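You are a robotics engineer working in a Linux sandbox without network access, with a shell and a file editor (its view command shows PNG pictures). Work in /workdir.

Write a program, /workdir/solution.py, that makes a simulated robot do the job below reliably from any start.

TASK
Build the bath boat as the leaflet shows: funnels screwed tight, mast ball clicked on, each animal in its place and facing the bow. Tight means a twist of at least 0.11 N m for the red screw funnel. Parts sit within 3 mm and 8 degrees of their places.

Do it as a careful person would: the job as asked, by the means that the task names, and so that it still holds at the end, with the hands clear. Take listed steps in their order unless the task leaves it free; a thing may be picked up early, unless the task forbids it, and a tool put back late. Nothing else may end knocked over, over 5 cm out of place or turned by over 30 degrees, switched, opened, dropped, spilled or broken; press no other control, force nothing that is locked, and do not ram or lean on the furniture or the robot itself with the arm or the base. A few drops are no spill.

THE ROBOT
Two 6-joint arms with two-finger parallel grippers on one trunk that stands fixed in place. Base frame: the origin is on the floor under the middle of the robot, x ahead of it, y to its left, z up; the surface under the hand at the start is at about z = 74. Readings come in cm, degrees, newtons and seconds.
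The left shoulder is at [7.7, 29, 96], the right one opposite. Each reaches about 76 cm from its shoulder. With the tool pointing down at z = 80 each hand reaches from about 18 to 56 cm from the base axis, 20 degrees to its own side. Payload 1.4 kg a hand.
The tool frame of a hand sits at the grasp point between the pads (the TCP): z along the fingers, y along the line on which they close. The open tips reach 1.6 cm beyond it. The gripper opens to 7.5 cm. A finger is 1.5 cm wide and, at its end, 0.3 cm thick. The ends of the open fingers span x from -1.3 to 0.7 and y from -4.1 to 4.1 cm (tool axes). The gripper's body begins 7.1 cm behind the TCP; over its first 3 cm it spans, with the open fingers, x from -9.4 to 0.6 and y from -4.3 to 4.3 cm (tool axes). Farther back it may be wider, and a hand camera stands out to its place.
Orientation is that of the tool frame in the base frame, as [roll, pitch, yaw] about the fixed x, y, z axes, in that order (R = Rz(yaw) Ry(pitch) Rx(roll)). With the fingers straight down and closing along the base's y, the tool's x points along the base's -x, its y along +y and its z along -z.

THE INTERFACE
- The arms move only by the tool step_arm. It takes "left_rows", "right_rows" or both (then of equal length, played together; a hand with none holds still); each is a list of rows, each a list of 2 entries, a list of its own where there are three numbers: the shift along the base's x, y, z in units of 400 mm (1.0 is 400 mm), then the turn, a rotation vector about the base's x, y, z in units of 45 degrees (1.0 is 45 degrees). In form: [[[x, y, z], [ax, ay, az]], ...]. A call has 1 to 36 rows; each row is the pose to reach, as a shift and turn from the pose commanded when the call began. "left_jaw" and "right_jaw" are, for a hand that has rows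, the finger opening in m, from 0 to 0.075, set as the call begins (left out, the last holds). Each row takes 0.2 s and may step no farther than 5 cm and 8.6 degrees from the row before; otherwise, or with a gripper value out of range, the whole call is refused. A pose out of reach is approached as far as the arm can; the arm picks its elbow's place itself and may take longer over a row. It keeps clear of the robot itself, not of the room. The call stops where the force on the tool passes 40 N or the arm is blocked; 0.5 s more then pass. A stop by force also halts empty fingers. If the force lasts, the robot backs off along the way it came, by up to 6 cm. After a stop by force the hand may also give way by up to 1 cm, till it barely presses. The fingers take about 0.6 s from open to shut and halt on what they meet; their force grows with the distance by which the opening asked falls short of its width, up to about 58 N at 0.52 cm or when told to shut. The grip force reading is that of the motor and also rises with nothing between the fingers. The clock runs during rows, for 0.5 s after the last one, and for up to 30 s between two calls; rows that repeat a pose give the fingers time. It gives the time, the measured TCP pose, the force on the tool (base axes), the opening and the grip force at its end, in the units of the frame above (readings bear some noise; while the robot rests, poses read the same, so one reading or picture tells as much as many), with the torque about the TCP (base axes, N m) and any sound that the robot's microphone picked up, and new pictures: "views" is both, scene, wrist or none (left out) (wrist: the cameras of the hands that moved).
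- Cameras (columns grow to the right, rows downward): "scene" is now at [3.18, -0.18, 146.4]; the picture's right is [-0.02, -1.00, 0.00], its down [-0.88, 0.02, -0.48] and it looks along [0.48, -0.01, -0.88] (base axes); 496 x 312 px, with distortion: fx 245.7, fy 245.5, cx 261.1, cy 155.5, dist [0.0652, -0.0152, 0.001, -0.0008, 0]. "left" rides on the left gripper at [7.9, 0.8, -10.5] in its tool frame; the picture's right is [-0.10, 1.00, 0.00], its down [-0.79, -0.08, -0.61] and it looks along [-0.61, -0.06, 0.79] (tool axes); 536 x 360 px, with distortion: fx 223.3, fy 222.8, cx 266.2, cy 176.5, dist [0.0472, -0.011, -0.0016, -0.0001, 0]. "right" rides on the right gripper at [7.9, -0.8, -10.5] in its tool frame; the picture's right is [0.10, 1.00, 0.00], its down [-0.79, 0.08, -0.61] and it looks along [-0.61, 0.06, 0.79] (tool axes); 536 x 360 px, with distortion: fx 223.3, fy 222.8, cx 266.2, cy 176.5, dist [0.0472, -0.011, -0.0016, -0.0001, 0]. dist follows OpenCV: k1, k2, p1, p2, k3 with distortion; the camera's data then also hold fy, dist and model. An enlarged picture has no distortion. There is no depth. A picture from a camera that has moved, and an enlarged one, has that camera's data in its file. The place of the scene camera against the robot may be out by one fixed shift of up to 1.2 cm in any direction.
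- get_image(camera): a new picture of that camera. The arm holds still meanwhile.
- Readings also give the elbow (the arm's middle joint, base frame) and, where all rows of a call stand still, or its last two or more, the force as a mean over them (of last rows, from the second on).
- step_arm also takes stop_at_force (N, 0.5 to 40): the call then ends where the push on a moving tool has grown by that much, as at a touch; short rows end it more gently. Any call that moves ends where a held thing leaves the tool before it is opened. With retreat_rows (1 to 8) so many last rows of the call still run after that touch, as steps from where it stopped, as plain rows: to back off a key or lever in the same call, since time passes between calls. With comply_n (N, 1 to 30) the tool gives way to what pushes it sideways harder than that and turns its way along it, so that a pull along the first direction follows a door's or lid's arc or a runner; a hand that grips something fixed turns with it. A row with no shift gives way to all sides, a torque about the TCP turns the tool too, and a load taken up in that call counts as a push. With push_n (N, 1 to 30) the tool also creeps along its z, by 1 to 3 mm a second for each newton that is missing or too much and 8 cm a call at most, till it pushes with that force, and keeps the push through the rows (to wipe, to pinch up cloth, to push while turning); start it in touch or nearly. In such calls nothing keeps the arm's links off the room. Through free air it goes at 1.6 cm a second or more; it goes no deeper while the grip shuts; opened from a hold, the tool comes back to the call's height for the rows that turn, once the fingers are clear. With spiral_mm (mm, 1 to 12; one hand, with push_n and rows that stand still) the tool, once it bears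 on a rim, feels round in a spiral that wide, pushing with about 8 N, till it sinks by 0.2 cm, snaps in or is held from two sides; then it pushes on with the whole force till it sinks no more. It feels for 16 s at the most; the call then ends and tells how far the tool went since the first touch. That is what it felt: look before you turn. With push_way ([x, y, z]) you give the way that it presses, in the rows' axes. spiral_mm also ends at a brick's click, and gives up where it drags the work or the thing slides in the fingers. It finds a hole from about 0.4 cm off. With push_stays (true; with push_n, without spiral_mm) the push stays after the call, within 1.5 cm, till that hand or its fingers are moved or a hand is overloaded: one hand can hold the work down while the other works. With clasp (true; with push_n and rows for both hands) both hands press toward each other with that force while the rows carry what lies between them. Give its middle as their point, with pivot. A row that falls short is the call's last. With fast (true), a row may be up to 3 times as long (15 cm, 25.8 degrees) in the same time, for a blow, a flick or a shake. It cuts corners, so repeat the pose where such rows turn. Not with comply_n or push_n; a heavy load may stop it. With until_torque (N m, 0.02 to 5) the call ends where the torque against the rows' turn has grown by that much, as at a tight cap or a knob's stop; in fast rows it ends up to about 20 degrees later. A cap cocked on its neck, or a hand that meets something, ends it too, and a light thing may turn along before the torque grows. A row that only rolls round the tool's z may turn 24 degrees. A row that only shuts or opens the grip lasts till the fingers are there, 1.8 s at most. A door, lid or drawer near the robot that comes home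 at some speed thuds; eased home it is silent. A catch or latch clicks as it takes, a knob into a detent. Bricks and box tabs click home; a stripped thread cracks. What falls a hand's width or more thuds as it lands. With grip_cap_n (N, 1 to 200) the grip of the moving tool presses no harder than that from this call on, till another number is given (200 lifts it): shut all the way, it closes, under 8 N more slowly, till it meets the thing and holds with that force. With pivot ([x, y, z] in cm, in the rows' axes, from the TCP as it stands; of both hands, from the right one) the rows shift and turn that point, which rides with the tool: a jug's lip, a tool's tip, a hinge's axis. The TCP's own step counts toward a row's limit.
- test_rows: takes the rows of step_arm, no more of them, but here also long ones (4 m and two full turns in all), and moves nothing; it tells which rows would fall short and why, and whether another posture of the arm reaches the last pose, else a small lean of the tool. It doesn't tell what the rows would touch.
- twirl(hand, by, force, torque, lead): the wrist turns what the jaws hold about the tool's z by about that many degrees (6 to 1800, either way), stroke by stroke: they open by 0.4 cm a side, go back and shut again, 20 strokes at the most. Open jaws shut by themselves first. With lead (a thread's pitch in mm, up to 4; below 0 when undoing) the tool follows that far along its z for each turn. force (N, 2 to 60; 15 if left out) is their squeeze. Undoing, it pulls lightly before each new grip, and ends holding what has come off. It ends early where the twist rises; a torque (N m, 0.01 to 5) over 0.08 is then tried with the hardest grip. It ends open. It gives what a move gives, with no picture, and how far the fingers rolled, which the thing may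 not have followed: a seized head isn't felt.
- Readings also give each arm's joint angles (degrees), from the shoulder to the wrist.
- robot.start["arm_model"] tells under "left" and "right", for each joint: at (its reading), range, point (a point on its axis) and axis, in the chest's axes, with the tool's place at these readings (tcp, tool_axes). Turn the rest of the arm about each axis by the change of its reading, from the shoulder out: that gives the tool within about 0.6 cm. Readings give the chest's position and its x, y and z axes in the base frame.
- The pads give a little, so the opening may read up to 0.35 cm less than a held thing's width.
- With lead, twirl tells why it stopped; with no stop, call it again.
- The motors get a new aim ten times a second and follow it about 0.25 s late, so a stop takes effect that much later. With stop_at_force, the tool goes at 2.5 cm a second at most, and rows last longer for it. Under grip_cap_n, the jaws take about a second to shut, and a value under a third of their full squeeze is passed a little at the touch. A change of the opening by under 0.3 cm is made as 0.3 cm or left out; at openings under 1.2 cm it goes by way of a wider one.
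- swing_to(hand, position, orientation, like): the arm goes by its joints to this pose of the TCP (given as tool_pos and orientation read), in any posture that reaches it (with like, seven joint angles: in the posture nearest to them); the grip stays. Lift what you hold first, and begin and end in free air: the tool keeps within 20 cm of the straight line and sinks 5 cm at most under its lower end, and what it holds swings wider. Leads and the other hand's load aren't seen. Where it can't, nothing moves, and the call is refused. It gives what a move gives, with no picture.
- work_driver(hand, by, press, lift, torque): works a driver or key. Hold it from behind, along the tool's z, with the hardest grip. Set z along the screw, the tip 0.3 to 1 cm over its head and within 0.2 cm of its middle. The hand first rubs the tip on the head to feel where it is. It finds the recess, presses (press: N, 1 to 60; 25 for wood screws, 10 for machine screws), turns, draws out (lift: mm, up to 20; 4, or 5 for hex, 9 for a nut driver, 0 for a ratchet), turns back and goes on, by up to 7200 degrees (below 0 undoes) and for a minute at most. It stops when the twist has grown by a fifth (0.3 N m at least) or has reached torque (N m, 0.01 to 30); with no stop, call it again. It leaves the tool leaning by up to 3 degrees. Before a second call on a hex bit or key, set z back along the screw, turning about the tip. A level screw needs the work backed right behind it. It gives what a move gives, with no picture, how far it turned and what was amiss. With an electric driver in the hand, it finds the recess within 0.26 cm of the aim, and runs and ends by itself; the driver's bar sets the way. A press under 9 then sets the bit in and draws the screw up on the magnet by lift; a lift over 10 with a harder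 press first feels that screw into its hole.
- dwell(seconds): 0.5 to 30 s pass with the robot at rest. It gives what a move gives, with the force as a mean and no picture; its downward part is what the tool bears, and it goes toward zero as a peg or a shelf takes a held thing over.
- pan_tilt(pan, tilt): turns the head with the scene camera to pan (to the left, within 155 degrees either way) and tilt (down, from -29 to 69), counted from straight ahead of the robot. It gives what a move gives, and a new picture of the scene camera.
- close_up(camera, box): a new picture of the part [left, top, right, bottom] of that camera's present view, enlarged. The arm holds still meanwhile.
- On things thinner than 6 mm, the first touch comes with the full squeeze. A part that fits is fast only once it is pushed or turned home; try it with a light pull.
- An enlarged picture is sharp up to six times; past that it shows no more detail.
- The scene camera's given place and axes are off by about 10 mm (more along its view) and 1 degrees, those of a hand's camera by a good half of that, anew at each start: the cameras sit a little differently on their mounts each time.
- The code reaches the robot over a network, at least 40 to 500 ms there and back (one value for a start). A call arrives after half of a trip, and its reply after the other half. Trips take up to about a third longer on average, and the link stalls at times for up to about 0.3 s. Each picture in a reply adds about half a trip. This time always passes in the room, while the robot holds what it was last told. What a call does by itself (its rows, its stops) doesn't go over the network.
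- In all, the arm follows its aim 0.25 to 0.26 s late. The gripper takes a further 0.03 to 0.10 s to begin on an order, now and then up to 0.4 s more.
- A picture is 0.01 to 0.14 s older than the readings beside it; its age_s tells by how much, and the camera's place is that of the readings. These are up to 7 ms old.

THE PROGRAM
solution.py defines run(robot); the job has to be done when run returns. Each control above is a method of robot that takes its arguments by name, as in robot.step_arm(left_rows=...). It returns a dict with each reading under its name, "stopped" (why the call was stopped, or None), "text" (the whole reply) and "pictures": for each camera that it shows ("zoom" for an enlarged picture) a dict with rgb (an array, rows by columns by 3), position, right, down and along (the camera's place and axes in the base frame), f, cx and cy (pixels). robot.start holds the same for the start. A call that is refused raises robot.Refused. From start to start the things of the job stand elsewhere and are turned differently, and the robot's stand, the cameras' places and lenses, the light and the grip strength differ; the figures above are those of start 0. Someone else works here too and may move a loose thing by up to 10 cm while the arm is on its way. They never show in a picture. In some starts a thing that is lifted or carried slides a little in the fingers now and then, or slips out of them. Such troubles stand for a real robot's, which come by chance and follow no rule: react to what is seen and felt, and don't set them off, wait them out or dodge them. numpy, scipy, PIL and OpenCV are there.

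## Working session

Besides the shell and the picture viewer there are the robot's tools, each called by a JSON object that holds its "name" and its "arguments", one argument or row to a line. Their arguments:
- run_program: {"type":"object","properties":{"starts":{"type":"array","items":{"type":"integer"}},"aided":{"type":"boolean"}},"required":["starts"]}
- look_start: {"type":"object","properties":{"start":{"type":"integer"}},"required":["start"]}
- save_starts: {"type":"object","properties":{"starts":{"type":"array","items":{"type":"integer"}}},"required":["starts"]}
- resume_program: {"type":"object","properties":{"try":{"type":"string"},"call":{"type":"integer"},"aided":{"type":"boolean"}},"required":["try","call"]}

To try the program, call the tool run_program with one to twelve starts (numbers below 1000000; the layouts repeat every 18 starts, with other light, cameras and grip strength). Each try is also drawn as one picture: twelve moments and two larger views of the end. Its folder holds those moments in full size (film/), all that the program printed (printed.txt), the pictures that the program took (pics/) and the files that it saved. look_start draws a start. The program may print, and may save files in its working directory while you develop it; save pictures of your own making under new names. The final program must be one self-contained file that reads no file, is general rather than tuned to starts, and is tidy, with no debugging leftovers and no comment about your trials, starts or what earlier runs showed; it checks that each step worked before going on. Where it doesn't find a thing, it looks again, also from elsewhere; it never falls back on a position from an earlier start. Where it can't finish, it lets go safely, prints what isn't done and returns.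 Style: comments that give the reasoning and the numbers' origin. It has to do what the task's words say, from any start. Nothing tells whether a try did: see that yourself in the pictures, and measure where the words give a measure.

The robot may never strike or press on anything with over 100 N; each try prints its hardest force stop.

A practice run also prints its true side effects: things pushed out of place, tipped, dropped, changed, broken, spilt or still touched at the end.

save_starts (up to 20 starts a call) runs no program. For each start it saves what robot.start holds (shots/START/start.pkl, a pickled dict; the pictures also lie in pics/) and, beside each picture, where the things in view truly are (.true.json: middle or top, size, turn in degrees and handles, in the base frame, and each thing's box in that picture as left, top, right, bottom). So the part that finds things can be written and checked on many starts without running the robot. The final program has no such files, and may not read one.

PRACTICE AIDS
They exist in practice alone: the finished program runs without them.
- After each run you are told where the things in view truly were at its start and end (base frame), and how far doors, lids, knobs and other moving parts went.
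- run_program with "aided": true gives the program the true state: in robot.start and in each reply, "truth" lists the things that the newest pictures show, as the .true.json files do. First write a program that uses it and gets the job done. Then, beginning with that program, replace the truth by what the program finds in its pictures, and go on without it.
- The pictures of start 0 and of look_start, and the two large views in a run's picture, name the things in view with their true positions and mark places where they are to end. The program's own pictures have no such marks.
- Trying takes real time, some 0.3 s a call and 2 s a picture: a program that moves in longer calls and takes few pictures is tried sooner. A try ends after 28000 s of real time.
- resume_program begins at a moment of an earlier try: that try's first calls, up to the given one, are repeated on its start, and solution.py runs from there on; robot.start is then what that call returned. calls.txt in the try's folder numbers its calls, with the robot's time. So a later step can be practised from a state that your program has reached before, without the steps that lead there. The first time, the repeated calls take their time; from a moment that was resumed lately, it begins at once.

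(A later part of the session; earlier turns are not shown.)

```bash
cd /workdir; cat src/30_linkage.py src/35_parts.py src/45_arm.py
```

```text
# --------------------------------------------------------------------------
# Arm kinematics
# --------------------------------------------------------------------------

def turns(axis, angles):
    """Rotation matrices about one coordinate axis for an array of angles (rad)."""
    c, s = np.cos(angles), np.sin(angles)
    R = np.zeros(np.shape(angles) + (3, 3))
    i, j = (axis + 1) % 3, (axis + 2) % 3
    R[..., axis, axis], R[..., i, i], R[..., j, j], R[..., i, j], R[..., j, i] = 1, c, c, -s, s
    return R


class Linkage:
    """Closed-form kinematics, for whole arrays of poses. The joints (rad) are: azimuth, three
    pitches (0 is straight on), the wrist's sideways bend and its roll."""

    # The model's ranges with a margin for the joints' sag; the elbow stays off its stretch.
    LOW = np.radians([-135, -60, 10, -70, -80, -114])
    HIGH = np.radians([135, 112, 150, 98, 80, 114])

    def __init__(self, model, chest):
        base, shoulder, _, elbow, wrist, bend, roll = np.array(model['point']) + chest
        roll_axis = unit(np.array(model['axis'][6]))
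        centre = roll + roll_axis * ((bend - roll) @ roll_axis)
        self.base = np.array([base[0], base[1], shoulder[2]])
        self.offset = length(shoulder - self.base)
        self.links = np.array([length(elbow - shoulder), length(wrist - elbow), length(centre - wrist)])
        self.tcp = np.array(model['tool_axes']) @ (np.array(model['tcp']) + chest - centre)

    def joints(self, q):
        """Places of the shoulder, the elbow, the wrist's pitch joint and the wrist's centre."""
        pitch = np.cumsum(q[..., 1:4], -1)
        zero = np.zeros(q.shape[:-1] + (1,))
        out = self.offset + np.concatenate([zero, np.cumsum(self.links * np.sin(pitch), -1)], -1)
        up = np.concatenate([zero, np.cumsum(self.links * np.cos(pitch), -1)], -1)
        return self.base + np.stack([out * np.cos(q[..., :1]), out * np.sin(q[..., :1]), up], -1)

    def forward(self, q):
        R = turns(2, q[..., 0]) @ turns(1, q[..., 1:4].sum(-1)) @ turns(0, q[..., 4]) @ turns(2, q[..., 5])
        T = np.zeros(q.shape[:-1] + (4, 4))
        T[..., :3, :3], T[..., :3, 3], T[..., 3, 3] = R, self.joints(q)[..., 3, :] + R @ self.tcp, 1
        return T

    def backward(self, T):
        """Elbow-up joints; beyond the reach the elbow comes out straight, which is out of range."""
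        centre = T[..., :3, 3] - T[..., :3, :3] @ self.tcp - self.base
        azimuth = np.arctan2(centre[..., 1], centre[..., 0])
        M = turns(2, -azimuth) @ T[..., :3, :3]
        pitch = np.arctan2(M[..., 0, 2], M[..., 2, 2]) % (2 * np.pi)
        upper, fore, short = self.links
        out = np.hypot(centre[..., 0], centre[..., 1]) - self.offset - short * np.sin(pitch)
        up = centre[..., 2] - short * np.cos(pitch)
        elbow = np.arccos(np.clip((out ** 2 + up ** 2 - upper ** 2 - fore ** 2) / (2 * upper * fore), -1, 1))
        shoulder = np.arctan2(out, up) - np.arctan2(fore * np.sin(elbow), upper + fore * np.cos(elbow))
        return np.stack([azimuth, shoulder, elbow, pitch - shoulder - elbow,
                         -np.arcsin(np.clip(M[..., 1, 2], -1, 1)), np.arctan2(M[..., 1, 0], M[..., 1, 1])], -1)

    def margin(self, q):
        """Degrees to the nearest joint limit; below zero the posture can't be taken."""
        return np.degrees(np.minimum(q - self.LOW, self.HIGH - q).min(-1))

    def axes(self, q):
        """A point on each joint's axis, and its direction."""
        shoulder, elbow, wrist, centre = self.joints(q)
        plane = turns(2, q[0])
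        across = plane[:, 1]
        pitched = plane @ turns(1, q[1:4].sum())
        return (np.array([self.base, shoulder, elbow, wrist, centre, centre]),
                np.array([(0, 0, 1), across, across, across, pitched[:, 0], (pitched @ turns(0, q[4]))[:, 2]]))

    def jacobian(self, q, point=None):
        """Shift of a point that rides with the hand (the TCP if none is given), and turn."""
        point = self.forward(q)[:3, 3] if point is None else point
        places, ways = self.axes(q)
        return np.vstack([np.cross(ways, point - places).T, ways.T])

    def gravity(self, q):
        """Torque of the arm's own weight on each joint (N m), from rough masses: it only
        gives the form of the sag, whose size is measured."""
        places, ways = self.axes(q)
        masses = [(1.3, (places[1] + places[2]) / 2), (0.9, (places[2] + places[3]) / 2), (0.45, places[3]),
                  (0.4, places[4]), (0.9, places[5] + 5 * ways[5])]
        torque = np.zeros(6)
        for last, (mass, at) in enumerate(masses, 2):
            lever = at - places[:last]
            torque[:last] += 0.0981 * mass * (lever[:, 0] * ways[:last, 1] - lever[:, 1] * ways[:last, 0])
        return torque

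# --------------------------------------------------------------------------
# What the planner knows of each kind of part
# --------------------------------------------------------------------------

TILTS = (-30, -22, -12, 0, 10, 20, 30, 38, 45, 50, 54, 58, 62)
ROUND = 15   # a round part is tried in steps of this many degrees


def grips(at, width, yaws, depths, cost=0.0, leans=(0,), askew=0):
    """Rows of (the hand's pose in the part's axes before it shuts, and after, width, cost). The
    point at lies between the pads, depth (cm) from the fingertips; deeper and more upright grips
    hold better. At yaw 0 the fingers close along the part's y; a lean turns the hand about the
    part's x. A part with flat sides may be taken askew by some degrees: it squares up."""
    rows = []
    for yaw, tilt, depth, lean, skew in itertools.product(yaws, TILTS, depths, leans, {0, askew, -askew}):
        hand = pose(R=about('x', lean)) @ hand_pose((0, 0, 0), yaw, tilt) @ pose((0.1, 0, depth - 1.6))
        slant = math.radians(abs(skew))
        rows.append((upright(*at, skew) @ hand, pose(at) @ hand, width / math.cos(slant) + 1.5 * math.tan(slant),
                     cost + (tilt / 30) ** 2 + (lean / 25) ** 2 + 0.6 * (max(depths) - depth) + 8 * slant))
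    return rows


def cylinder(radius, bottom, top, x=0.0, y=0.0):
    return x, y, bottom, top, radius, radius, radius


class Kind:
    """blocks: upright boxes (x, y, bottom, top, half length, half width, corner radius) that
    enclose the part. symmetry: the smallest turn about z that leaves it as it is."""

    def __init__(self, shape, blocks, symmetry, holds, squeeze=25):
        self.squeeze = squeeze
        self.shape, self.blocks, self.symmetry = shape, np.array(blocks, np.float32), symmetry
        self.approaches, self.grips, self.widths, self.costs = [np.array(column) for column in zip(*holds)]
        self.turns = np.array([upright(0, 0, 0, yaw) for yaw in range(0, 360, symmetry)])
        low, high = shape.vertices.min(0), shape.vertices.max(0)
        self.middle, self.height = (low + high) / 2, high[2]
        self.radius = np.linalg.norm(shape.vertices - self.middle, axis=1).max()
        # What a first search goes by: its colours, the height of its bulk and its half width.
        self.paints = [paint for paint in np.unique(shape.face_paint) if paint != PAINT['black']
                       and (paint != PAINT['white'] or np.all(shape.face_paint == paint))]
        self.grey = all(length(PAINT_FEATURES[paint, 1:]) < 0.1 for paint in self.paints)
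        self.bulk = 0.7 if self.height > 4 * (high - low)[1] else min(self.height / 2, 2.5)
        self.girth = (high - low)[:2].min() / 2
        # Points along its edges stand for it where distances are checked.
        points = np.linspace(*shape.vertices[shape.edges.T], 13).reshape(-1, 3)
        cells = np.round(points / (0.7 + self.radius / 12)).astype(int)
        self.points = points[np.unique(cells, axis=0, return_index=True)[1]]


def all_kinds():
    around = range(0, 360, 15)
    kinds = {
        'hull': Kind(hull_shape(),
                     [(-3, 0, 0, 0.4, 11, 5, 0), (-13.8, 0, 0, 4.5, 0.25, 6, 0), (10.3, 0, 0, 4.5, 3.5, 3.9, 3.2)]
                     + [cylinder(0.5, 0, 12.3, x) for x in POSTS]
                     + [block for y in (1, -1) for block in
                        [(-5.5, 5.5 * y, 0, 4.5, 8.5, 0.55, 0), (5.2, 5 * y, 0, 4.5, 2.4, 0.8, 0),
                         (-16.25, 3.3 * y, 1.6, 4.5, 2.25, 0.6, 0)]], 360,
                     grips((POSTS[1], 0, 9), 1.0, around, (1.8,))
                     + grips((POSTS[0], 0, 9), 1.0, (75, 90, 105, 255, 270, 285), (1.8,), 3)
                     + grips((12.3, 0, 3.9), 3.2, (0, 180), (0.6,), 8), 200),
        'deck': Kind(deck_shape(),
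                     [(-5.5, 0, 0, 1.46, 8.5, 6, 0), (4, 0, 0, 1.46, 8, 5.7, 4.5), (11, 0, 0, 1.46, 3, 2.6, 2.4)]
                     + [(-5.5, 5.6 * y, 1.46, 2.8, 8, 0.23, 0) for y in (1, -1)], 360,
                     [hold for y in (1, -1) for hold in grips((-1.3, 5.6 * y, 2.3), 0.45, (0, 180), (0.6,))], 200),
        'wheel': Kind(wheel_shape(),
                      [(0, 0, 0, 4.2, 1.3, 2.5, 0), (0, 0, 1.9, 2.3, 2.4, 2.5, 0), (0, 0, 1.7, 2.5, 0.4, 4.3, 0)], 180,
                      grips((0, 0, 3.7), 5, (0,), (0.7,), askew=20) + grips((0, 0, 2.1), 4.8, (90,), (0.6,), 3)),
        'ballast': Kind(ballast_shape(), [(0, 0, 0, 1.6, 2.5, 1.1, 0)], 180,
                        grips((0, 0, 1.1), 2.2, (0,), (0.6,), askew=25) + grips((0, 0, 1.3), 5, (90,), (0.4,), 1)),
        'cabin': Kind(cabin_shape(), [(0, 0, 0, 4, 4.4, 2.6, 0.5)], 180,
                      grips((0, 0, 2.6), 5.2, (0,), (0.8, 1.4), askew=22)),
        'roof': Kind(roof_shape(), [(0, 0, 0, 1, 4.8, 2.9, 0.8)], 180,
                     grips((0, 0, 0.6), 5.8, (0,), (0.3, 0.45), askew=16)),
        'funnel': Kind(funnel_shape(), [cylinder(1.2, 0, 3.6)], ROUND, grips((0, 0, 2.2), 2.4, (0,), (0.8, 1.4))),
        'mast': Kind(mast_shape(), [cylinder(1.4, 0, 1.5), cylinder(0.5, 0, 8.4), cylinder(0.33, 0, 12.7)], ROUND,
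                     grips((0, 0, 7.4), 1.0, (0,), (1.2,))),
        'buoy': Kind(buoy_shape(), [cylinder(1.88, 0, 1.2)], ROUND, grips((0, 0, 0.6), 3.75, (0,), (0.3, 0.45))),
        'pennant': Kind(pennant_shape(), [cylinder(1.1, 0, 0.5), cylinder(0.75, 0, 3), (-2.2, 0, 1.2, 3, 1.6, 0.1, 0)],
                        360, grips((0, 0, 2.1), 1.5, [y for y in around if abs(wrapped(y, 180)) <= 30], (0.7, 1.3))),
        'ball': Kind(ball_shape(), [cylinder(1.07, 0, 1.95)], ROUND, grips((0, 0, 0.9), 2.15, (0,), (0.45, 0.65)))}
    for animal in SOCKETS:
        neck = 5.9 if animal == 'giraffe' else 3.7
        kinds[animal + ' body'] = Kind(
            body_shape(animal), [cylinder(1.4, 0, 3.2), cylinder(0.9, 0, neck), cylinder(0.5, 0, neck + 1)], 90,
            grips((0, 0, 2.3), 2.8, range(0, 90, 15), (0.5, 0.8))
            + grips((0, 0, neck + 0.55), 0.85, (0,), (0.3,), 2, askew=30))
        # The fingers keep off the muzzle; the lion is held by the rim of its mane.
        if animal == 'lion':
            holds = grips((-0.3, 0, 1.7), 3.45, (-15, 0, 15, 165, 180, 195), (0.6, 0.9), 0, (-24, -12, 0, 12, 24))
        else:
            holds = grips((0, 0, 1.3), 2.8, [y for y in around if abs(wrapped(y, 180)) <= 45], (0.6, 0.9))
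        kinds[animal + ' head'] = Kind(
            head_shape(animal), [cylinder(1.4, 0, 2.6), (1.6, 0, 0.3, 1.7, 0.8, 0.55, 0), (-0.2, 0, 2, 3.5, 0.5, 1.1, 0)],
            360, holds + grips((0.3, 0, 1.3), 3.7, around, (0.6,), 6))
    return kinds
# --------------------------------------------------------------------------
# One arm: where its hand truly is, and how to move it against its friction
# --------------------------------------------------------------------------

class Trouble(Exception):
    """A move didn't go as planned; the step it belongs to looks again and starts over."""


class Arm:
    # A sliding joint trails its command by this much (measured in slow back-and-forth moves).
    BAND = np.radians([0.3, 0.58, 0.4, 0.48, 0.53, 0.45])
    # Ways to back up with shoulder, elbow and wrist so that each turns far enough to slide.
    BACKINGS = np.radians(list(itertools.product(np.arange(-3, -0.9, 0.1), np.arange(-3, -0.5, 0.15),
                                                 np.arange(0.8, 5, 0.15))))
    # The joints' stiffness in N m per rad, from how far they give under a push.
    STIFFNESS = np.array([80.0, 80, 80, 10, 10, 10])
    USUAL_GRAVITY = np.array([0, 8, 5.5, 0.2, 0, 0])
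    # What calibration finds: six joint offsets, the sag of shoulder and elbow per N m, and the
    # shift (cm) and tilt of the arm's foot. Their usual values, and how far they may be off.
    USUAL_ERRORS = np.radians([0] * 6 + [0.05, 0.05] + [0] * 5)
    ERROR_SPREAD = np.concatenate([np.radians([0.5, 0.5, 0.5, 3, 3, 3, 0.03, 0.04]), (1.2, 0.5, 0.4), (0.01, 0.01)])

    def __init__(self, robot, side):
        start = robot.start
        self.robot, self.side, self.sign = robot, side, 1 if side == 'left' else -1
        self.linkage = Linkage(start['arm_model'][side], np.array(start['chest position']))
        self.errors = self.USUAL_ERRORS.copy()
        self.drift = np.zeros(6)      # what the last look added to the hand's pose, good nearby
        self.drift_at = np.zeros(3)
        self.bias = np.zeros(6)       # added to commands: shift in base axes, turn in tool axes
        self.free_bias = np.zeros(6)  # the same without a load
        self.hand = Frame(np.eye(4), shape=hand_shape())
        self.fingers = [Frame(np.eye(4), self.hand, shape=finger_shape(s)) for s in (1, -1)]
        self.forearm = Frame(np.eye(4), shape=Shape().prism(circle(4.5, n=8), -3, 28, 'any'))
        self.held = self.load_doubt = self.load_support = None
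        self.take_readings(start)
        self.aim, self.target = self.linkage.forward(self.q), self.q.copy()
        self.nominal_mount = inverse(self.aim) @ camera_pose(start['pictures'][side])
        self.camera = Frame(self.nominal_mount, self.hand)

    # ---- the hand's true pose ----

    def error_terms(self, q):
        """How the offsets and the sag tell on the six joints."""
        load = self.linkage.gravity(q) - self.USUAL_GRAVITY
        return np.column_stack([np.eye(6), np.diag(load)[:, 1:3]])

    def footing(self):
        base = self.linkage.base
        return pose(base + self.errors[8:11], rotation((*self.errors[11:], 0))) @ pose(-base)

    def modelled(self, q):
        return self.footing() @ self.linkage.forward(q + self.error_terms(q) @ self.errors[:8])

    def jacobian(self, q, point=None):
        """The linkage's, for the true arm and a true point."""
        return self.linkage.jacobian(q + self.errors[:6], point if point is None else point - self.errors[8:11])

    def error_jacobian(self, q, point):
        """How each calibrated error moves a point that rides with the hand."""
        tilts = np.vstack([np.cross(np.eye(3)[:2], point - self.linkage.base).T, np.eye(3)[:, :2]])
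        return np.column_stack([self.jacobian(q, point) @ self.error_terms(q), np.eye(6)[:, :3], tilts])

    def posture(self, T):
        """Joint readings at which the hand truly is at T."""
        near = length(T[:3, 3] - self.drift_at) < 14
        q = self.linkage.backward(inverse(self.footing()) @ (nudged(T, -self.drift) if near else T))
        return q - self.error_terms(q) @ self.errors[:8]

    def postures(self, poses):
        """The same for many poses, without the small terms."""
        return self.linkage.backward(inverse(self.footing()) @ poses) - self.errors[:6]

    def take_readings(self, reply):
        roll, pitch, yaw = reply[self.side + '_orientation']
        self.q = self.linkage.backward(
            pose(reply[self.side + '_tool_pos'], about('z', yaw) @ about('y', pitch) @ about('x', roll)))
        self.opening = reply[self.side + '_grip_width']
        self.update_frames()

    def update_frames(self):
        T = self.modelled(self.q)
        if length(T[:3, 3] - self.drift_at) > 14:
            self.drift = np.zeros(6)
        self.hand.local = nudged(T, self.drift)
        for finger, side in zip(self.fingers, (1, -1)):
            finger.local = pose((0, side * self.opening / 2, 0))
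        _, elbow, wrist, _ = self.linkage.joints(self.q)
        self.forearm.local = pose(elbow, turns(2, self.q[0]) @ turns(1, self.q[1] + self.q[2]))

    def keep_drift(self):
        """Remember where a fit has put the hand."""
        self.drift = difference(self.hand.local, self.modelled(self.q))
        self.drift_at = self.hand.local[:3, 3].copy()

    # ---- motion ----

    def send(self, commands, **options):
        """Play joint commands, one a row."""
        poses = [self.aim]
        for T in self.linkage.forward(np.array(commands)):
            T = pose(T[:3, 3] + self.bias[:3], T[:3, :3] @ rotation(self.bias[3:]))
            last, d = poses[-1], difference(T, poses[-1])
            n = int(max(length(d[:3]) / 4.8, math.degrees(length(d[3:])) / 8.3)) + 1   # a row's limits
            poses += [between(last, T, (k + 1) / n) for k in range(n)]
        poses = poses[1:]
        while poses:
            moves = [difference(T, self.aim) for T in poses[:36]]
            moves = list(itertools.takewhile(lambda d: length(d[3:]) < 2.8, moves))
            rows = [[list(d[:3] / 40), list(np.degrees(d[3:]) / 45)] for d in moves]
            reply = self.robot.step_arm(**{self.side + '_rows': rows}, **options)
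            self.aim, poses = poses[len(rows) - 1], poses[len(rows):]
            self.take_readings(reply)
            if reply['stopped'] or any('out of reach' in key for key in reply):
                self.resume_from_readings()
                raise Trouble(f"the {self.side} arm stopped short ({reply['stopped'] or 'out of reach'})")
        return reply

    def resume_from_readings(self):
        """After a stop the robot's own aim is about where the arm stands."""
        self.aim, self.bias = self.linkage.forward(self.q), np.zeros(6)
        self.settle()

    def follow(self, postures, **options):
        """Go through postures, each joint led by its friction band while it has to move."""
        postures = np.array(postures)
        steps = np.diff(np.vstack([self.target, postures]), axis=0)
        moving = np.abs(steps).sum(0) > math.radians(0.2)
        reply = self.send(postures + np.sign(steps) * moving * self.BAND, **options)
        self.target = postures[-1]
        return reply

    def travel(self, corners, pace=3.0, **options):
        """Go by the joints through these postures, easing in and out, at pace cm a row at most."""
        corners = np.array([self.target] + list(corners))
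        places = self.linkage.forward(corners)[:, :3, 3]
        spans = np.maximum(np.linalg.norm(np.diff(places, axis=0), axis=1) / pace,
                           np.degrees(np.abs(np.diff(corners, axis=0))).max(1) / (2 * pace)) + 1e-6
        marks = np.concatenate([[0], np.cumsum(spans)])
        t = np.arange(1, int(marks[-1]) + 5)
        speed = np.minimum(1, np.minimum(t, t[::-1]) / 4)
        at = np.cumsum(speed) / speed.sum() * marks[-1]
        self.follow(np.column_stack([np.interp(at, marks, column) for column in corners.T]), **options)

    def slide(self, T, pace=0.6, **options):
        """A straight line to the true pose T, at pace cm a row."""
        A, B = self.linkage.forward(self.target), self.linkage.forward(self.posture(T))
        d = difference(B, A)
        n = int(max(length(d[:3]), math.degrees(length(d[3:])) / 4) / pace) + 2
        self.follow([self.linkage.backward(between(A, B, (k + 1) / n)) for k in range(n)], **options)

    def stroke(self, T, rise=1.2, free=True, tip=None):
        """Arrive exactly. From rest the joints break loose by half a degree at a time, but a
        short brisk stroke in which every joint slides ends within about 0.4 mm each time. So
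        the hand backs up by rise and comes down again, while azimuth and wrist move against
        each other so that the tip keeps to its line. In free air the miss is learnt."""
        q = self.posture(T)
        J = turns(2, -q[0]) @ self.jacobian(q, tip)[:3]   # outward, sideways and upward
        out, _, up = J[:, 1:4] @ self.BACKINGS.T
        back = np.radians([0.45, 0, 0, 0, 0, 1])
        back[1:4] = self.BACKINGS[np.argmin((out / 0.05) ** 2 + ((up - rise) / 0.15) ** 2
                                            + (self.BACKINGS.sum(1) / 0.03) ** 2)]
        back[4] = np.clip(-(J[1] @ back) / J[1, 4], -0.03, 0.03)
        lead = np.sign(back) * self.BAND
        top = q + back
        self.send([(self.target + top) / 2 + lead, top + 1.5 * lead, top + 1.5 * lead]
                  + [q + back * share - lead for share in (2 / 3, 1 / 3, 0)])
        self.target = q
        miss = difference(self.linkage.forward(q), self.linkage.forward(self.q))
        trace('stroke', self, miss, np.degrees(self.q - q).round(1), np.degrees(back).round(1))
        if free:
            gain = np.where(np.abs(miss) > [0.15] * 3 + [0.01] * 3, 0.9, 0.5)
            miss = np.clip(miss * gain, -1.5, 1.5)
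            self.bias += np.concatenate([miss[:3], miss[3:] @ self.hand.T[:3, :3]])
        return length(miss[:3])

    def settle(self):
        """Take the place where the arm stands as its target, so that it no longer presses."""
        self.target = self.q.copy()

    def set_jaws(self, opening, rows=4, **options):
        """Open or shut (cm) without moving; the joints' commands go to the middle of their bands."""
        options[self.side + '_jaw'] = float(np.clip(opening, 0, 7.5)) / 100
        return self.send([self.target] * rows, **options)
```

```bash
cd /workdir; cat src/40_vision.py
```

```text
# --------------------------------------------------------------------------
# Fitting shapes to pictures
# --------------------------------------------------------------------------

def spread(shift=0.0, turn=0.0):
    """Covariance of a pose from standard deviations (cm, degrees), one or three of each."""
    sd = np.concatenate([np.broadcast_to(shift, 3), np.radians(np.broadcast_to(turn, 3))])
    return np.diag(np.maximum(sd, 1e-5) ** 2)


class Frame:
    """A pose relative to a parent; a thing is a frame that has a shape."""

    def __init__(self, local, parent=None, shape=None):
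        self.local, self.parent, self.shape = local.copy(), parent, shape

    @property
    def T(self):
        return self.local if self.parent is None else self.parent.T @ self.local

    def lineage(self):
        return [self] + ([] if self.parent is None else self.parent.lineage())


def colour_features(rgb):
    """Log brightness and two chroma axes (red-green, yellow-blue) that ignore the lighting."""
    r, g, b = rgb[..., 0], rgb[..., 1], rgb[..., 2]
    grey = (r + g + b) / 3 + 8
    return np.stack([0.6 * np.log(grey), (r - g) / grey * 0.71, (r + g - 2 * b) / grey * 0.41], -1)


PAINT_FEATURES = colour_features(np.array(list(PAINTS.values()), np.float32))


def paint_match(features, paint):
    """0 to 1: how well the chroma suits the paint. Gloss and shade change the saturation
    much more than the hue, so the saturation is judged more loosely."""
    wanted = PAINT_FEATURES[paint][..., 1:]
    strength = np.linalg.norm(wanted, axis=-1)
    way = unit(wanted)
    along = features[..., 1] * way[..., 0] + features[..., 2] * way[..., 1]
    across = features[..., 1] * way[..., 1] - features[..., 2] * way[..., 0]
    off = np.where(strength < 0.01, np.hypot(features[..., 1], features[..., 2]), across)
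    loose = np.where(paint == PAINT['stripes'], 0.6, 0.07 + 0.33 * strength)
    return np.exp(-0.5 * (((along - strength) / loose) ** 2 + (off / (0.07 + 0.08 * strength)) ** 2))


class Picture:
    """An undistorted, colour-balanced picture whose camera rides on a frame."""

    def __init__(self, data, frame, balance):
        rgb = data['rgb'].astype(np.float32)
        self.f, self.centre = float(data['f']), np.array([data['cx'], data['cy']], float)
        if data.get('dist') is not None:
            ideal = np.array([[self.f, 0, data['cx']], [0, self.f, data['cy']], [0, 0, 1]])
            real = ideal.copy()
            real[1, 1] = data.get('fy', self.f)
            maps = cv2.initUndistortRectifyMap(real, np.array(data['dist'], float), None, ideal,
                                               rgb.shape[1::-1], cv2.CV_32FC1)
            rgb = cv2.remap(rgb, *maps, cv2.INTER_CUBIC, borderMode=cv2.BORDER_REPLICATE)
        self.rgb = cv2.GaussianBlur(np.clip(rgb, 0, 255) * balance.astype(np.float32), (0, 0), 0.7)
        self.size = np.array(rgb.shape[1::-1])
        self.frame = frame

    def pixels(self, points):
        """Pixels of points given in the camera's axes."""
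        return points[..., :2] / np.maximum(points[..., 2:], 0.5) * self.f + self.centre

    def project(self, points):
        return self.pixels(apply(inverse(self.frame.T), points))

    def on_plane(self, pixel, z):
        T = self.frame.T
        pixel = np.asarray(pixel, float)
        way = np.concatenate([(pixel - self.centre) / self.f, np.ones(pixel.shape[:-1] + (1,))], -1) @ T[:3, :3].T
        return T[:3, 3] + way * (z - T[2, 3]) / np.minimum(way[..., 2:], -1e-3)

    def colours(self, pixels):
        pixels = pixels.astype(np.float32)
        return cv2.remap(self.rgb, pixels[..., 0], pixels[..., 1], cv2.INTER_LINEAR,
                         borderMode=cv2.BORDER_REPLICATE)


def camera_pose(data):
    u, _, v = np.linalg.svd(np.column_stack([data['right'], data['down'], data['along']]))
    return pose(data['position'], u @ v)


def colour_balance(rgb):
    """Channel gains that make the many nearly grey pixels (table, walls) truly grey."""
    pixels = rgb[::3, ::3].reshape(-1, 3).astype(float)
    pixels = pixels[(pixels.mean(1) > 50) & (np.ptp(pixels, axis=1) < 0.3 * pixels.mean(1))]
    return 1 / np.median(pixels / pixels.mean(1, keepdims=True), 0) if len(pixels) else np.ones(3)


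def cast(picture, things, pixels):
    """All the front faces that cover these pixels: pixel index, depth, paint, thing index."""
    view = inverse(picture.frame.T)
    hits = [(np.zeros(0, int), np.zeros(0), np.zeros(0, int), np.zeros(0, int))]
    low, high = pixels.min(0), pixels.max(0)
    for number, thing in enumerate(things):
        V = apply(view @ thing.T, thing.shape.vertices)
        P = picture.pixels(V)
        if np.any(P.min(0) > high) or np.any(P.max(0) < low):
            continue
        corners, depth = P[thing.shape.triangles], V[thing.shape.triangles, 2]
        u, v = corners[:, 1] - corners[:, 0], corners[:, 2] - corners[:, 0]
        area = u[:, 0] * v[:, 1] - u[:, 1] * v[:, 0]
        a, b = corners.min(1), corners.max(1)
        front = np.flatnonzero((area < -1e-6) & (depth.min(1) > 1) & (a < high).all(1) & (b > low).all(1))
        near = np.flatnonzero((pixels > P.min(0)).all(1) & (pixels < P.max(0)).all(1))
        x, y = pixels[near, :1], pixels[near, 1:]
        i, k = np.nonzero((x >= a[front, 0]) & (x <= b[front, 0]) & (y >= a[front, 1]) & (y <= b[front, 1]))
        i, k = near[i], front[k]
        d = pixels[i] - corners[k, 0]
        s = (d[:, 0] * v[k, 1] - d[:, 1] * v[k, 0]) / area[k]
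        t = (u[k, 0] * d[:, 1] - u[k, 1] * d[:, 0]) / area[k]
        inside = (s >= 0) & (t >= 0) & (s + t <= 1)
        i, k, s, t = i[inside], k[inside], s[inside], t[inside]
        z = 1 / ((1 - s - t) / depth[k, 0] + s / depth[k, 1] + t / depth[k, 2])
        hits.append((i, z, thing.shape.face_paint[k], np.full(len(i), number)))
    return [np.concatenate(column) for column in zip(*hits)]


def nearest_paint(count, index, depth, paint):
    result = np.full(count, PAINT['table'])
    order = np.argsort(-depth)
    result[index[order]] = paint[order]
    return result


class Outline:
    """Points on the visible edges of one thing in one picture, and where they were found."""

    def __init__(self, picture, thing, scenery, most=260):
        self.picture, self.thing = picture, thing
        shape, T = thing.shape, inverse(picture.frame.T) @ thing.T
        ends = apply(T, shape.vertices)[shape.edges]
        facing = np.einsum('efk,ek->ef', shape.normals @ T[:3, :3].T, unit(ends[:, 0]))
        front = facing < 0
        crease = shape.sharp & (facing.max(1) < -0.12)
        border = (front[:, 0] != front[:, 1]) | (shape.sharp & front.any(1) & (facing.min(1) < -0.12) & ~crease
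                                                 & (np.ptp(facing, axis=1) > 1e-6))
        P = picture.pixels(ends)
        chosen = np.flatnonzero((crease | border) & (ends[:, :, 2].min(1) > 1)
                                & (P.max(1) > 0).all(1) & (P.min(1) < picture.size).all(1))
        spans = np.linalg.norm(P[chosen, 1] - P[chosen, 0], axis=1)
        total = np.concatenate([[0], np.cumsum(spans)])
        stations = np.arange(1.5, total[-1], max(3.0, total[-1] / (8 * most)))
        k = np.searchsorted(total, stations) - 1
        edge, share = chosen[k], (stations - total[k]) / spans[k]
        points = ends[edge, 0] + share[:, None] * (ends[edge, 1] - ends[edge, 0])
        pixels = picture.pixels(points)
        keep = np.flatnonzero((pixels > 4).all(1) & (pixels < picture.size - 5).all(1))
        keep = keep[np.linspace(0, len(keep) - 1, min(len(keep), 2 * most)).astype(int)]
        edge, share, points, pixels = edge[keep], share[keep], points[keep], pixels[keep]
        way = unit(P[edge, 1] - P[edge, 0])
        # The normal points from the better-seen face (inside) to what lies beyond the edge.
        first = facing[edge, 0] <= facing[edge, 1]
        normal = np.column_stack([-way[:, 1], way[:, 0]]) * np.where(first, 1, -1)[:, None]
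        inside = shape.paints[edge, np.where(first, 0, 1)]
        outside = shape.paints[edge, np.where(first, 1, 0)]
        n = len(edge)
        hidden = np.zeros(n, bool)
        if n:
            probes = np.vstack([pixels + 0.3 * normal, pixels + 2.5 * normal, pixels - 2.5 * normal])
            i, z, paint, owner = cast(picture, scenery, probes)
            own = owner == scenery.index(thing)
            margin = np.where(own, 0.06, 0.1) + np.where(i < n, 1.5, 9) * z / picture.f
            hidden[i[(z < points[i % n, 2] - margin) & ((i < n) | ~own)] % n] = True
            beyond = (i >= n) & (i < 2 * n)
            outside = np.where(crease[edge], outside, nearest_paint(n, i[beyond] - n, z[beyond], paint[beyond]))
        keep = ~hidden & (inside != PAINT['any'])
        self.edge, self.share, self.normal = edge[keep], share[keep], normal[keep]
        self.inside, self.outside = inside[keep], outside[keep]
        self.points = apply(inverse(T), points[keep])
        self.faint, self.border = self.inside == self.outside, ~crease[self.edge]
        self.found, self.weight = pixels[keep], np.zeros(keep.sum())
        self.scale = picture.f / np.median(points[keep, 2]) if keep.any() else 1.0   # pixels a cm
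        self.reach = 3

    def search(self, distance):
        """Look that far (cm) along each normal for the step that best suits the paints on its two sides."""
        reach = self.reach = int(np.clip(distance * self.scale, 3, 36))
        pixels = self.picture.project(apply(self.thing.T, self.points))
        t = np.arange(-reach - 3, reach + 4, dtype=float)
        line = pixels[:, None] + t[None, :, None] * self.normal[:, None]
        beside = self.normal[:, None, ::-1] * (1, -1)
        rgb = sum(self.picture.colours(line + k * beside) for k in (-1, 0, 1)) / 3
        features = colour_features(rgb)
        step = features[:, 2:-4] - features[:, 4:-2]
        size = np.linalg.norm(step, axis=2)
        expected = (PAINT_FEATURES[self.inside] - PAINT_FEATURES[self.outside]) * (0.5, 1, 1)
        agreement = np.einsum('ntk,nk->nt', step, unit(expected))
        striped = (self.inside == PAINT['stripes']) | (self.outside == PAINT['stripes'])
        agreement[striped] = np.maximum(agreement[striped], 0.5 * size[striped])
        score = np.where(self.faint[:, None], size, np.maximum(agreement, 0) + 0.15 * size)
        score = score / (score + np.where(self.faint, 0.04, 0.1)[:, None])
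        mirror = 0.7 * (self.inside == PAINT['steel'])[:, None]   # steel takes on the colours around it
        score *= 0.08 + np.maximum(paint_match(features[:, :-6], self.inside[:, None]), mirror)
        score *= 0.35 + 0.65 * paint_match(features[:, 6:], self.outside[:, None])
        score *= np.exp(-0.5 * (t[3:-3] / (1.2 * reach)) ** 2)
        # The edge itself is at the nearest peak of the plain gradient: chroma would bias it.
        gradient = np.linalg.norm(rgb[:, 2:] - rgb[:, :-2], axis=2)
        rows = np.arange(len(pixels))
        best = score.argmax(1)
        quality = score[rows, best]
        k = best + 1 + np.stack([gradient[rows, best + j] for j in (1, 2, 3)]).argmax(0)
        a, b, c = gradient[rows, k - 1], gradient[rows, k], gradient[rows, k + 1]
        offset = t[k + 1] + np.clip(0.5 * (a - c) / np.minimum(a - 2 * b + c, -1e-6), -0.6, 0.6)
        self.found = pixels + offset[:, None] * self.normal
        self.weight = np.clip((quality - 0.12) / 0.35, 0, 1) * ((b >= a) & (b >= c))
        self.weight *= np.where(self.faint, 0.5 if reach <= 5 else 0.1, 1.0)

    def residuals(self):
        """Pixels from each point to its edge, the points, and how a shift of them tells on it."""
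        world = apply(self.thing.T, self.points)
        C = self.picture.frame.T
        X = apply(inverse(C), world)
        r = np.sum((self.found - self.picture.pixels(X)) * self.normal, 1)
        slope = np.column_stack([self.normal, -np.sum(self.normal * X[:, :2], 1) / X[:, 2]])
        return r, world, slope * (self.picture.f / X[:, 2:]) @ C[:3, :3].T

    def tolerance(self):
        """Pixels by which a true edge may be off: noise, and 0.15 mm of error in the shape."""
        return math.hypot(0.45, 0.015 * self.scale)


class Fit:
    """Moves frames till the things' edges lie on those of the pictures."""

    def __init__(self, doubts, views, reaches, most=260):
        """doubts: the frames that may move, each with its covariance in its parent's axes.
        views: rows of (pictures, things, other things that may hide them).
        reaches: how far (cm) edges are looked for in each round."""
        pairs = [(picture, thing, list(dict.fromkeys([*things, *others])))
                 for pictures, things, others in views for picture in pictures for thing in things]
        self.doubts, self.free = doubts, list(doubts)
        self.prior = [frame.local for frame in self.free]
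        for reach in reaches:
            self.outlines = [Outline(*pair, most) for pair in pairs]
            self.outlines = [outline for outline in self.outlines if len(outline.points) > 3]
            pairs = [pair for pair in pairs if any(pair[:2] == (o.picture, o.thing) for o in self.outlines)]
            for repeat in range(2):
                for outline in self.outlines:
                    outline.search(reach)
                for share in (1.0, 0.5, 0.3)[repeat:]:
                    self._step(share)

    def undo(self):
        for frame, prior in zip(self.free, self.prior):
            frame.local = prior

    def equations(self, outline, width):
        r, world, slope = outline.residuals()
        sigma = outline.tolerance()
        weight = outline.weight / (1 + (r / max(width * 0.6, 1.3 * sigma)) ** 2) ** 2
        # Errors along an outline are shared, so it counts as 40 independent points at most.
        weight *= min(1.0, 40 / len(r)) / sigma ** 2
        J = np.zeros((len(r), 6 * len(self.free)))
        of_thing, of_camera = outline.thing.lineage(), outline.picture.frame.lineage()
        for n, frame in enumerate(self.free):
            sign = (frame in of_thing) - (frame in of_camera)
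            if sign:
                axes = np.eye(3) if frame.parent is None else frame.parent.T[:3, :3]
                J[:, 6 * n:6 * n + 3] = sign * slope @ axes
                J[:, 6 * n + 3:6 * n + 6] = sign * np.cross(world - frame.T[:3, 3], slope) @ axes
        return J, r, weight

    def prior_equations(self):
        H, g = np.zeros((6 * len(self.free),) * 2), np.zeros(6 * len(self.free))
        for n, (frame, prior) in enumerate(zip(self.free, self.prior)):
            block = slice(6 * n, 6 * n + 6)
            H[block, block] = np.linalg.inv(self.doubts[frame])
            g[block] = H[block, block] @ difference(prior, frame.local)
        return H, g

    def _step(self, share):
        H, g = self.prior_equations()
        for outline in self.outlines:
            J, r, weight = self.equations(outline, share * outline.reach)
            # Blur or the model may make a whole outline too wide: that much is not read as depth.
            rim = weight * outline.border
            wider = J.T @ rim / (rim.sum() + (0.7 * outline.tolerance()) ** -2)
            H += J.T @ (J * weight[:, None]) - np.outer(wider, J.T @ rim)
            g += J.T @ (r * weight) - wider * (rim @ r)
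        self.information = H
        for frame, d in zip(self.free, np.linalg.solve(H, g).reshape(-1, 6)):
            frame.local = nudged(frame.local, d)

    def doubt(self, frame):
        n = 6 * self.free.index(frame)
        return np.linalg.inv(self.information)[n:n + 6, n:n + 6]

    def support(self, thing):
        """The share of the thing's clear edges that were found in place, and their number."""
        good = count = 0.0
        for outline in self.outlines:
            if outline.thing is thing:
                worth = np.where(outline.faint, 0.15, 1.0)
                close = np.abs(outline.residuals()[0]) < 2.5 * outline.tolerance()
                good += np.sum(worth * (close & (outline.weight > 0.2)))
                count += worth.sum()
        return good / max(count, 8.0), count


def seek(picture, thing, others, radius, yaws=(0,), grain=0.12):
    """Coarse search: slides the thing's outline over the picture, within radius (cm) of where
    it is thought to be and turned by each of the yaws. Gives (score, pose), the best first."""
    start = thing.local.copy()
    middle = thing.shape.vertices.mean(0)
    distance = length(apply(thing.T, middle) - picture.frame.T[:3, 3])
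    step = max(1.0, grain * picture.f / distance)
    small = cv2.resize(picture.rgb, None, fx=1 / step, fy=1 / step, interpolation=cv2.INTER_AREA)
    n = int(radius * picture.f / distance / step) + 1
    features = np.pad(colour_features(small), ((n + 3, n + 3), (n + 3, n + 3), (0, 0)), mode='edge')
    matches, results = {}, []
    scenery = [thing] + [other for other in others if other is not thing]
    penalty = 1 - 0.1 * np.add.outer(*[np.linspace(-1, 1, 2 * n + 1, dtype=np.float32) ** 2] * 2)
    for yaw in yaws:
        thing.local = start @ upright(0, 0, 0, yaw)
        outline = Outline(picture, thing, scenery, 45)
        clear = np.flatnonzero(~outline.faint)
        if len(clear) < 8:
            continue
        total = np.zeros((2 * n + 1, 2 * n + 1), np.float32)
        for k in clear:
            inside, outside = outline.inside[k], outline.outside[k]
            if (inside, outside) not in matches:
                way = unit((PAINT_FEATURES[inside] - PAINT_FEATURES[outside]) * (0.5, 1, 1))
                matches[inside, outside] = (paint_match(features, inside).astype(np.float32),
                                            (features @ way).astype(np.float32))
            match, contrast = matches[inside, outside]
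            a, b = [np.s_[y:y + 2 * n + 1, x:x + 2 * n + 1] for x, y in
                    (np.rint((outline.found[k] + 0.5) / step + 2.5 + s * outline.normal[k]).astype(int)
                     for s in (-1.2, 1.2))]
            rise = np.maximum(contrast[a] - contrast[b], 0)
            total += match[a] * rise / (rise + 0.1)
        total *= penalty / len(clear)
        y, x = np.unravel_index(total.argmax(), total.shape)
        here = apply(thing.T, middle)
        there = picture.on_plane(picture.project(here) + step * np.array([x - n, y - n]), here[2])
        results.append((float(total[y, x]), shifted(thing.T, there - here)))
    thing.local = start
    return sorted(results, key=lambda result: -result[0])
```

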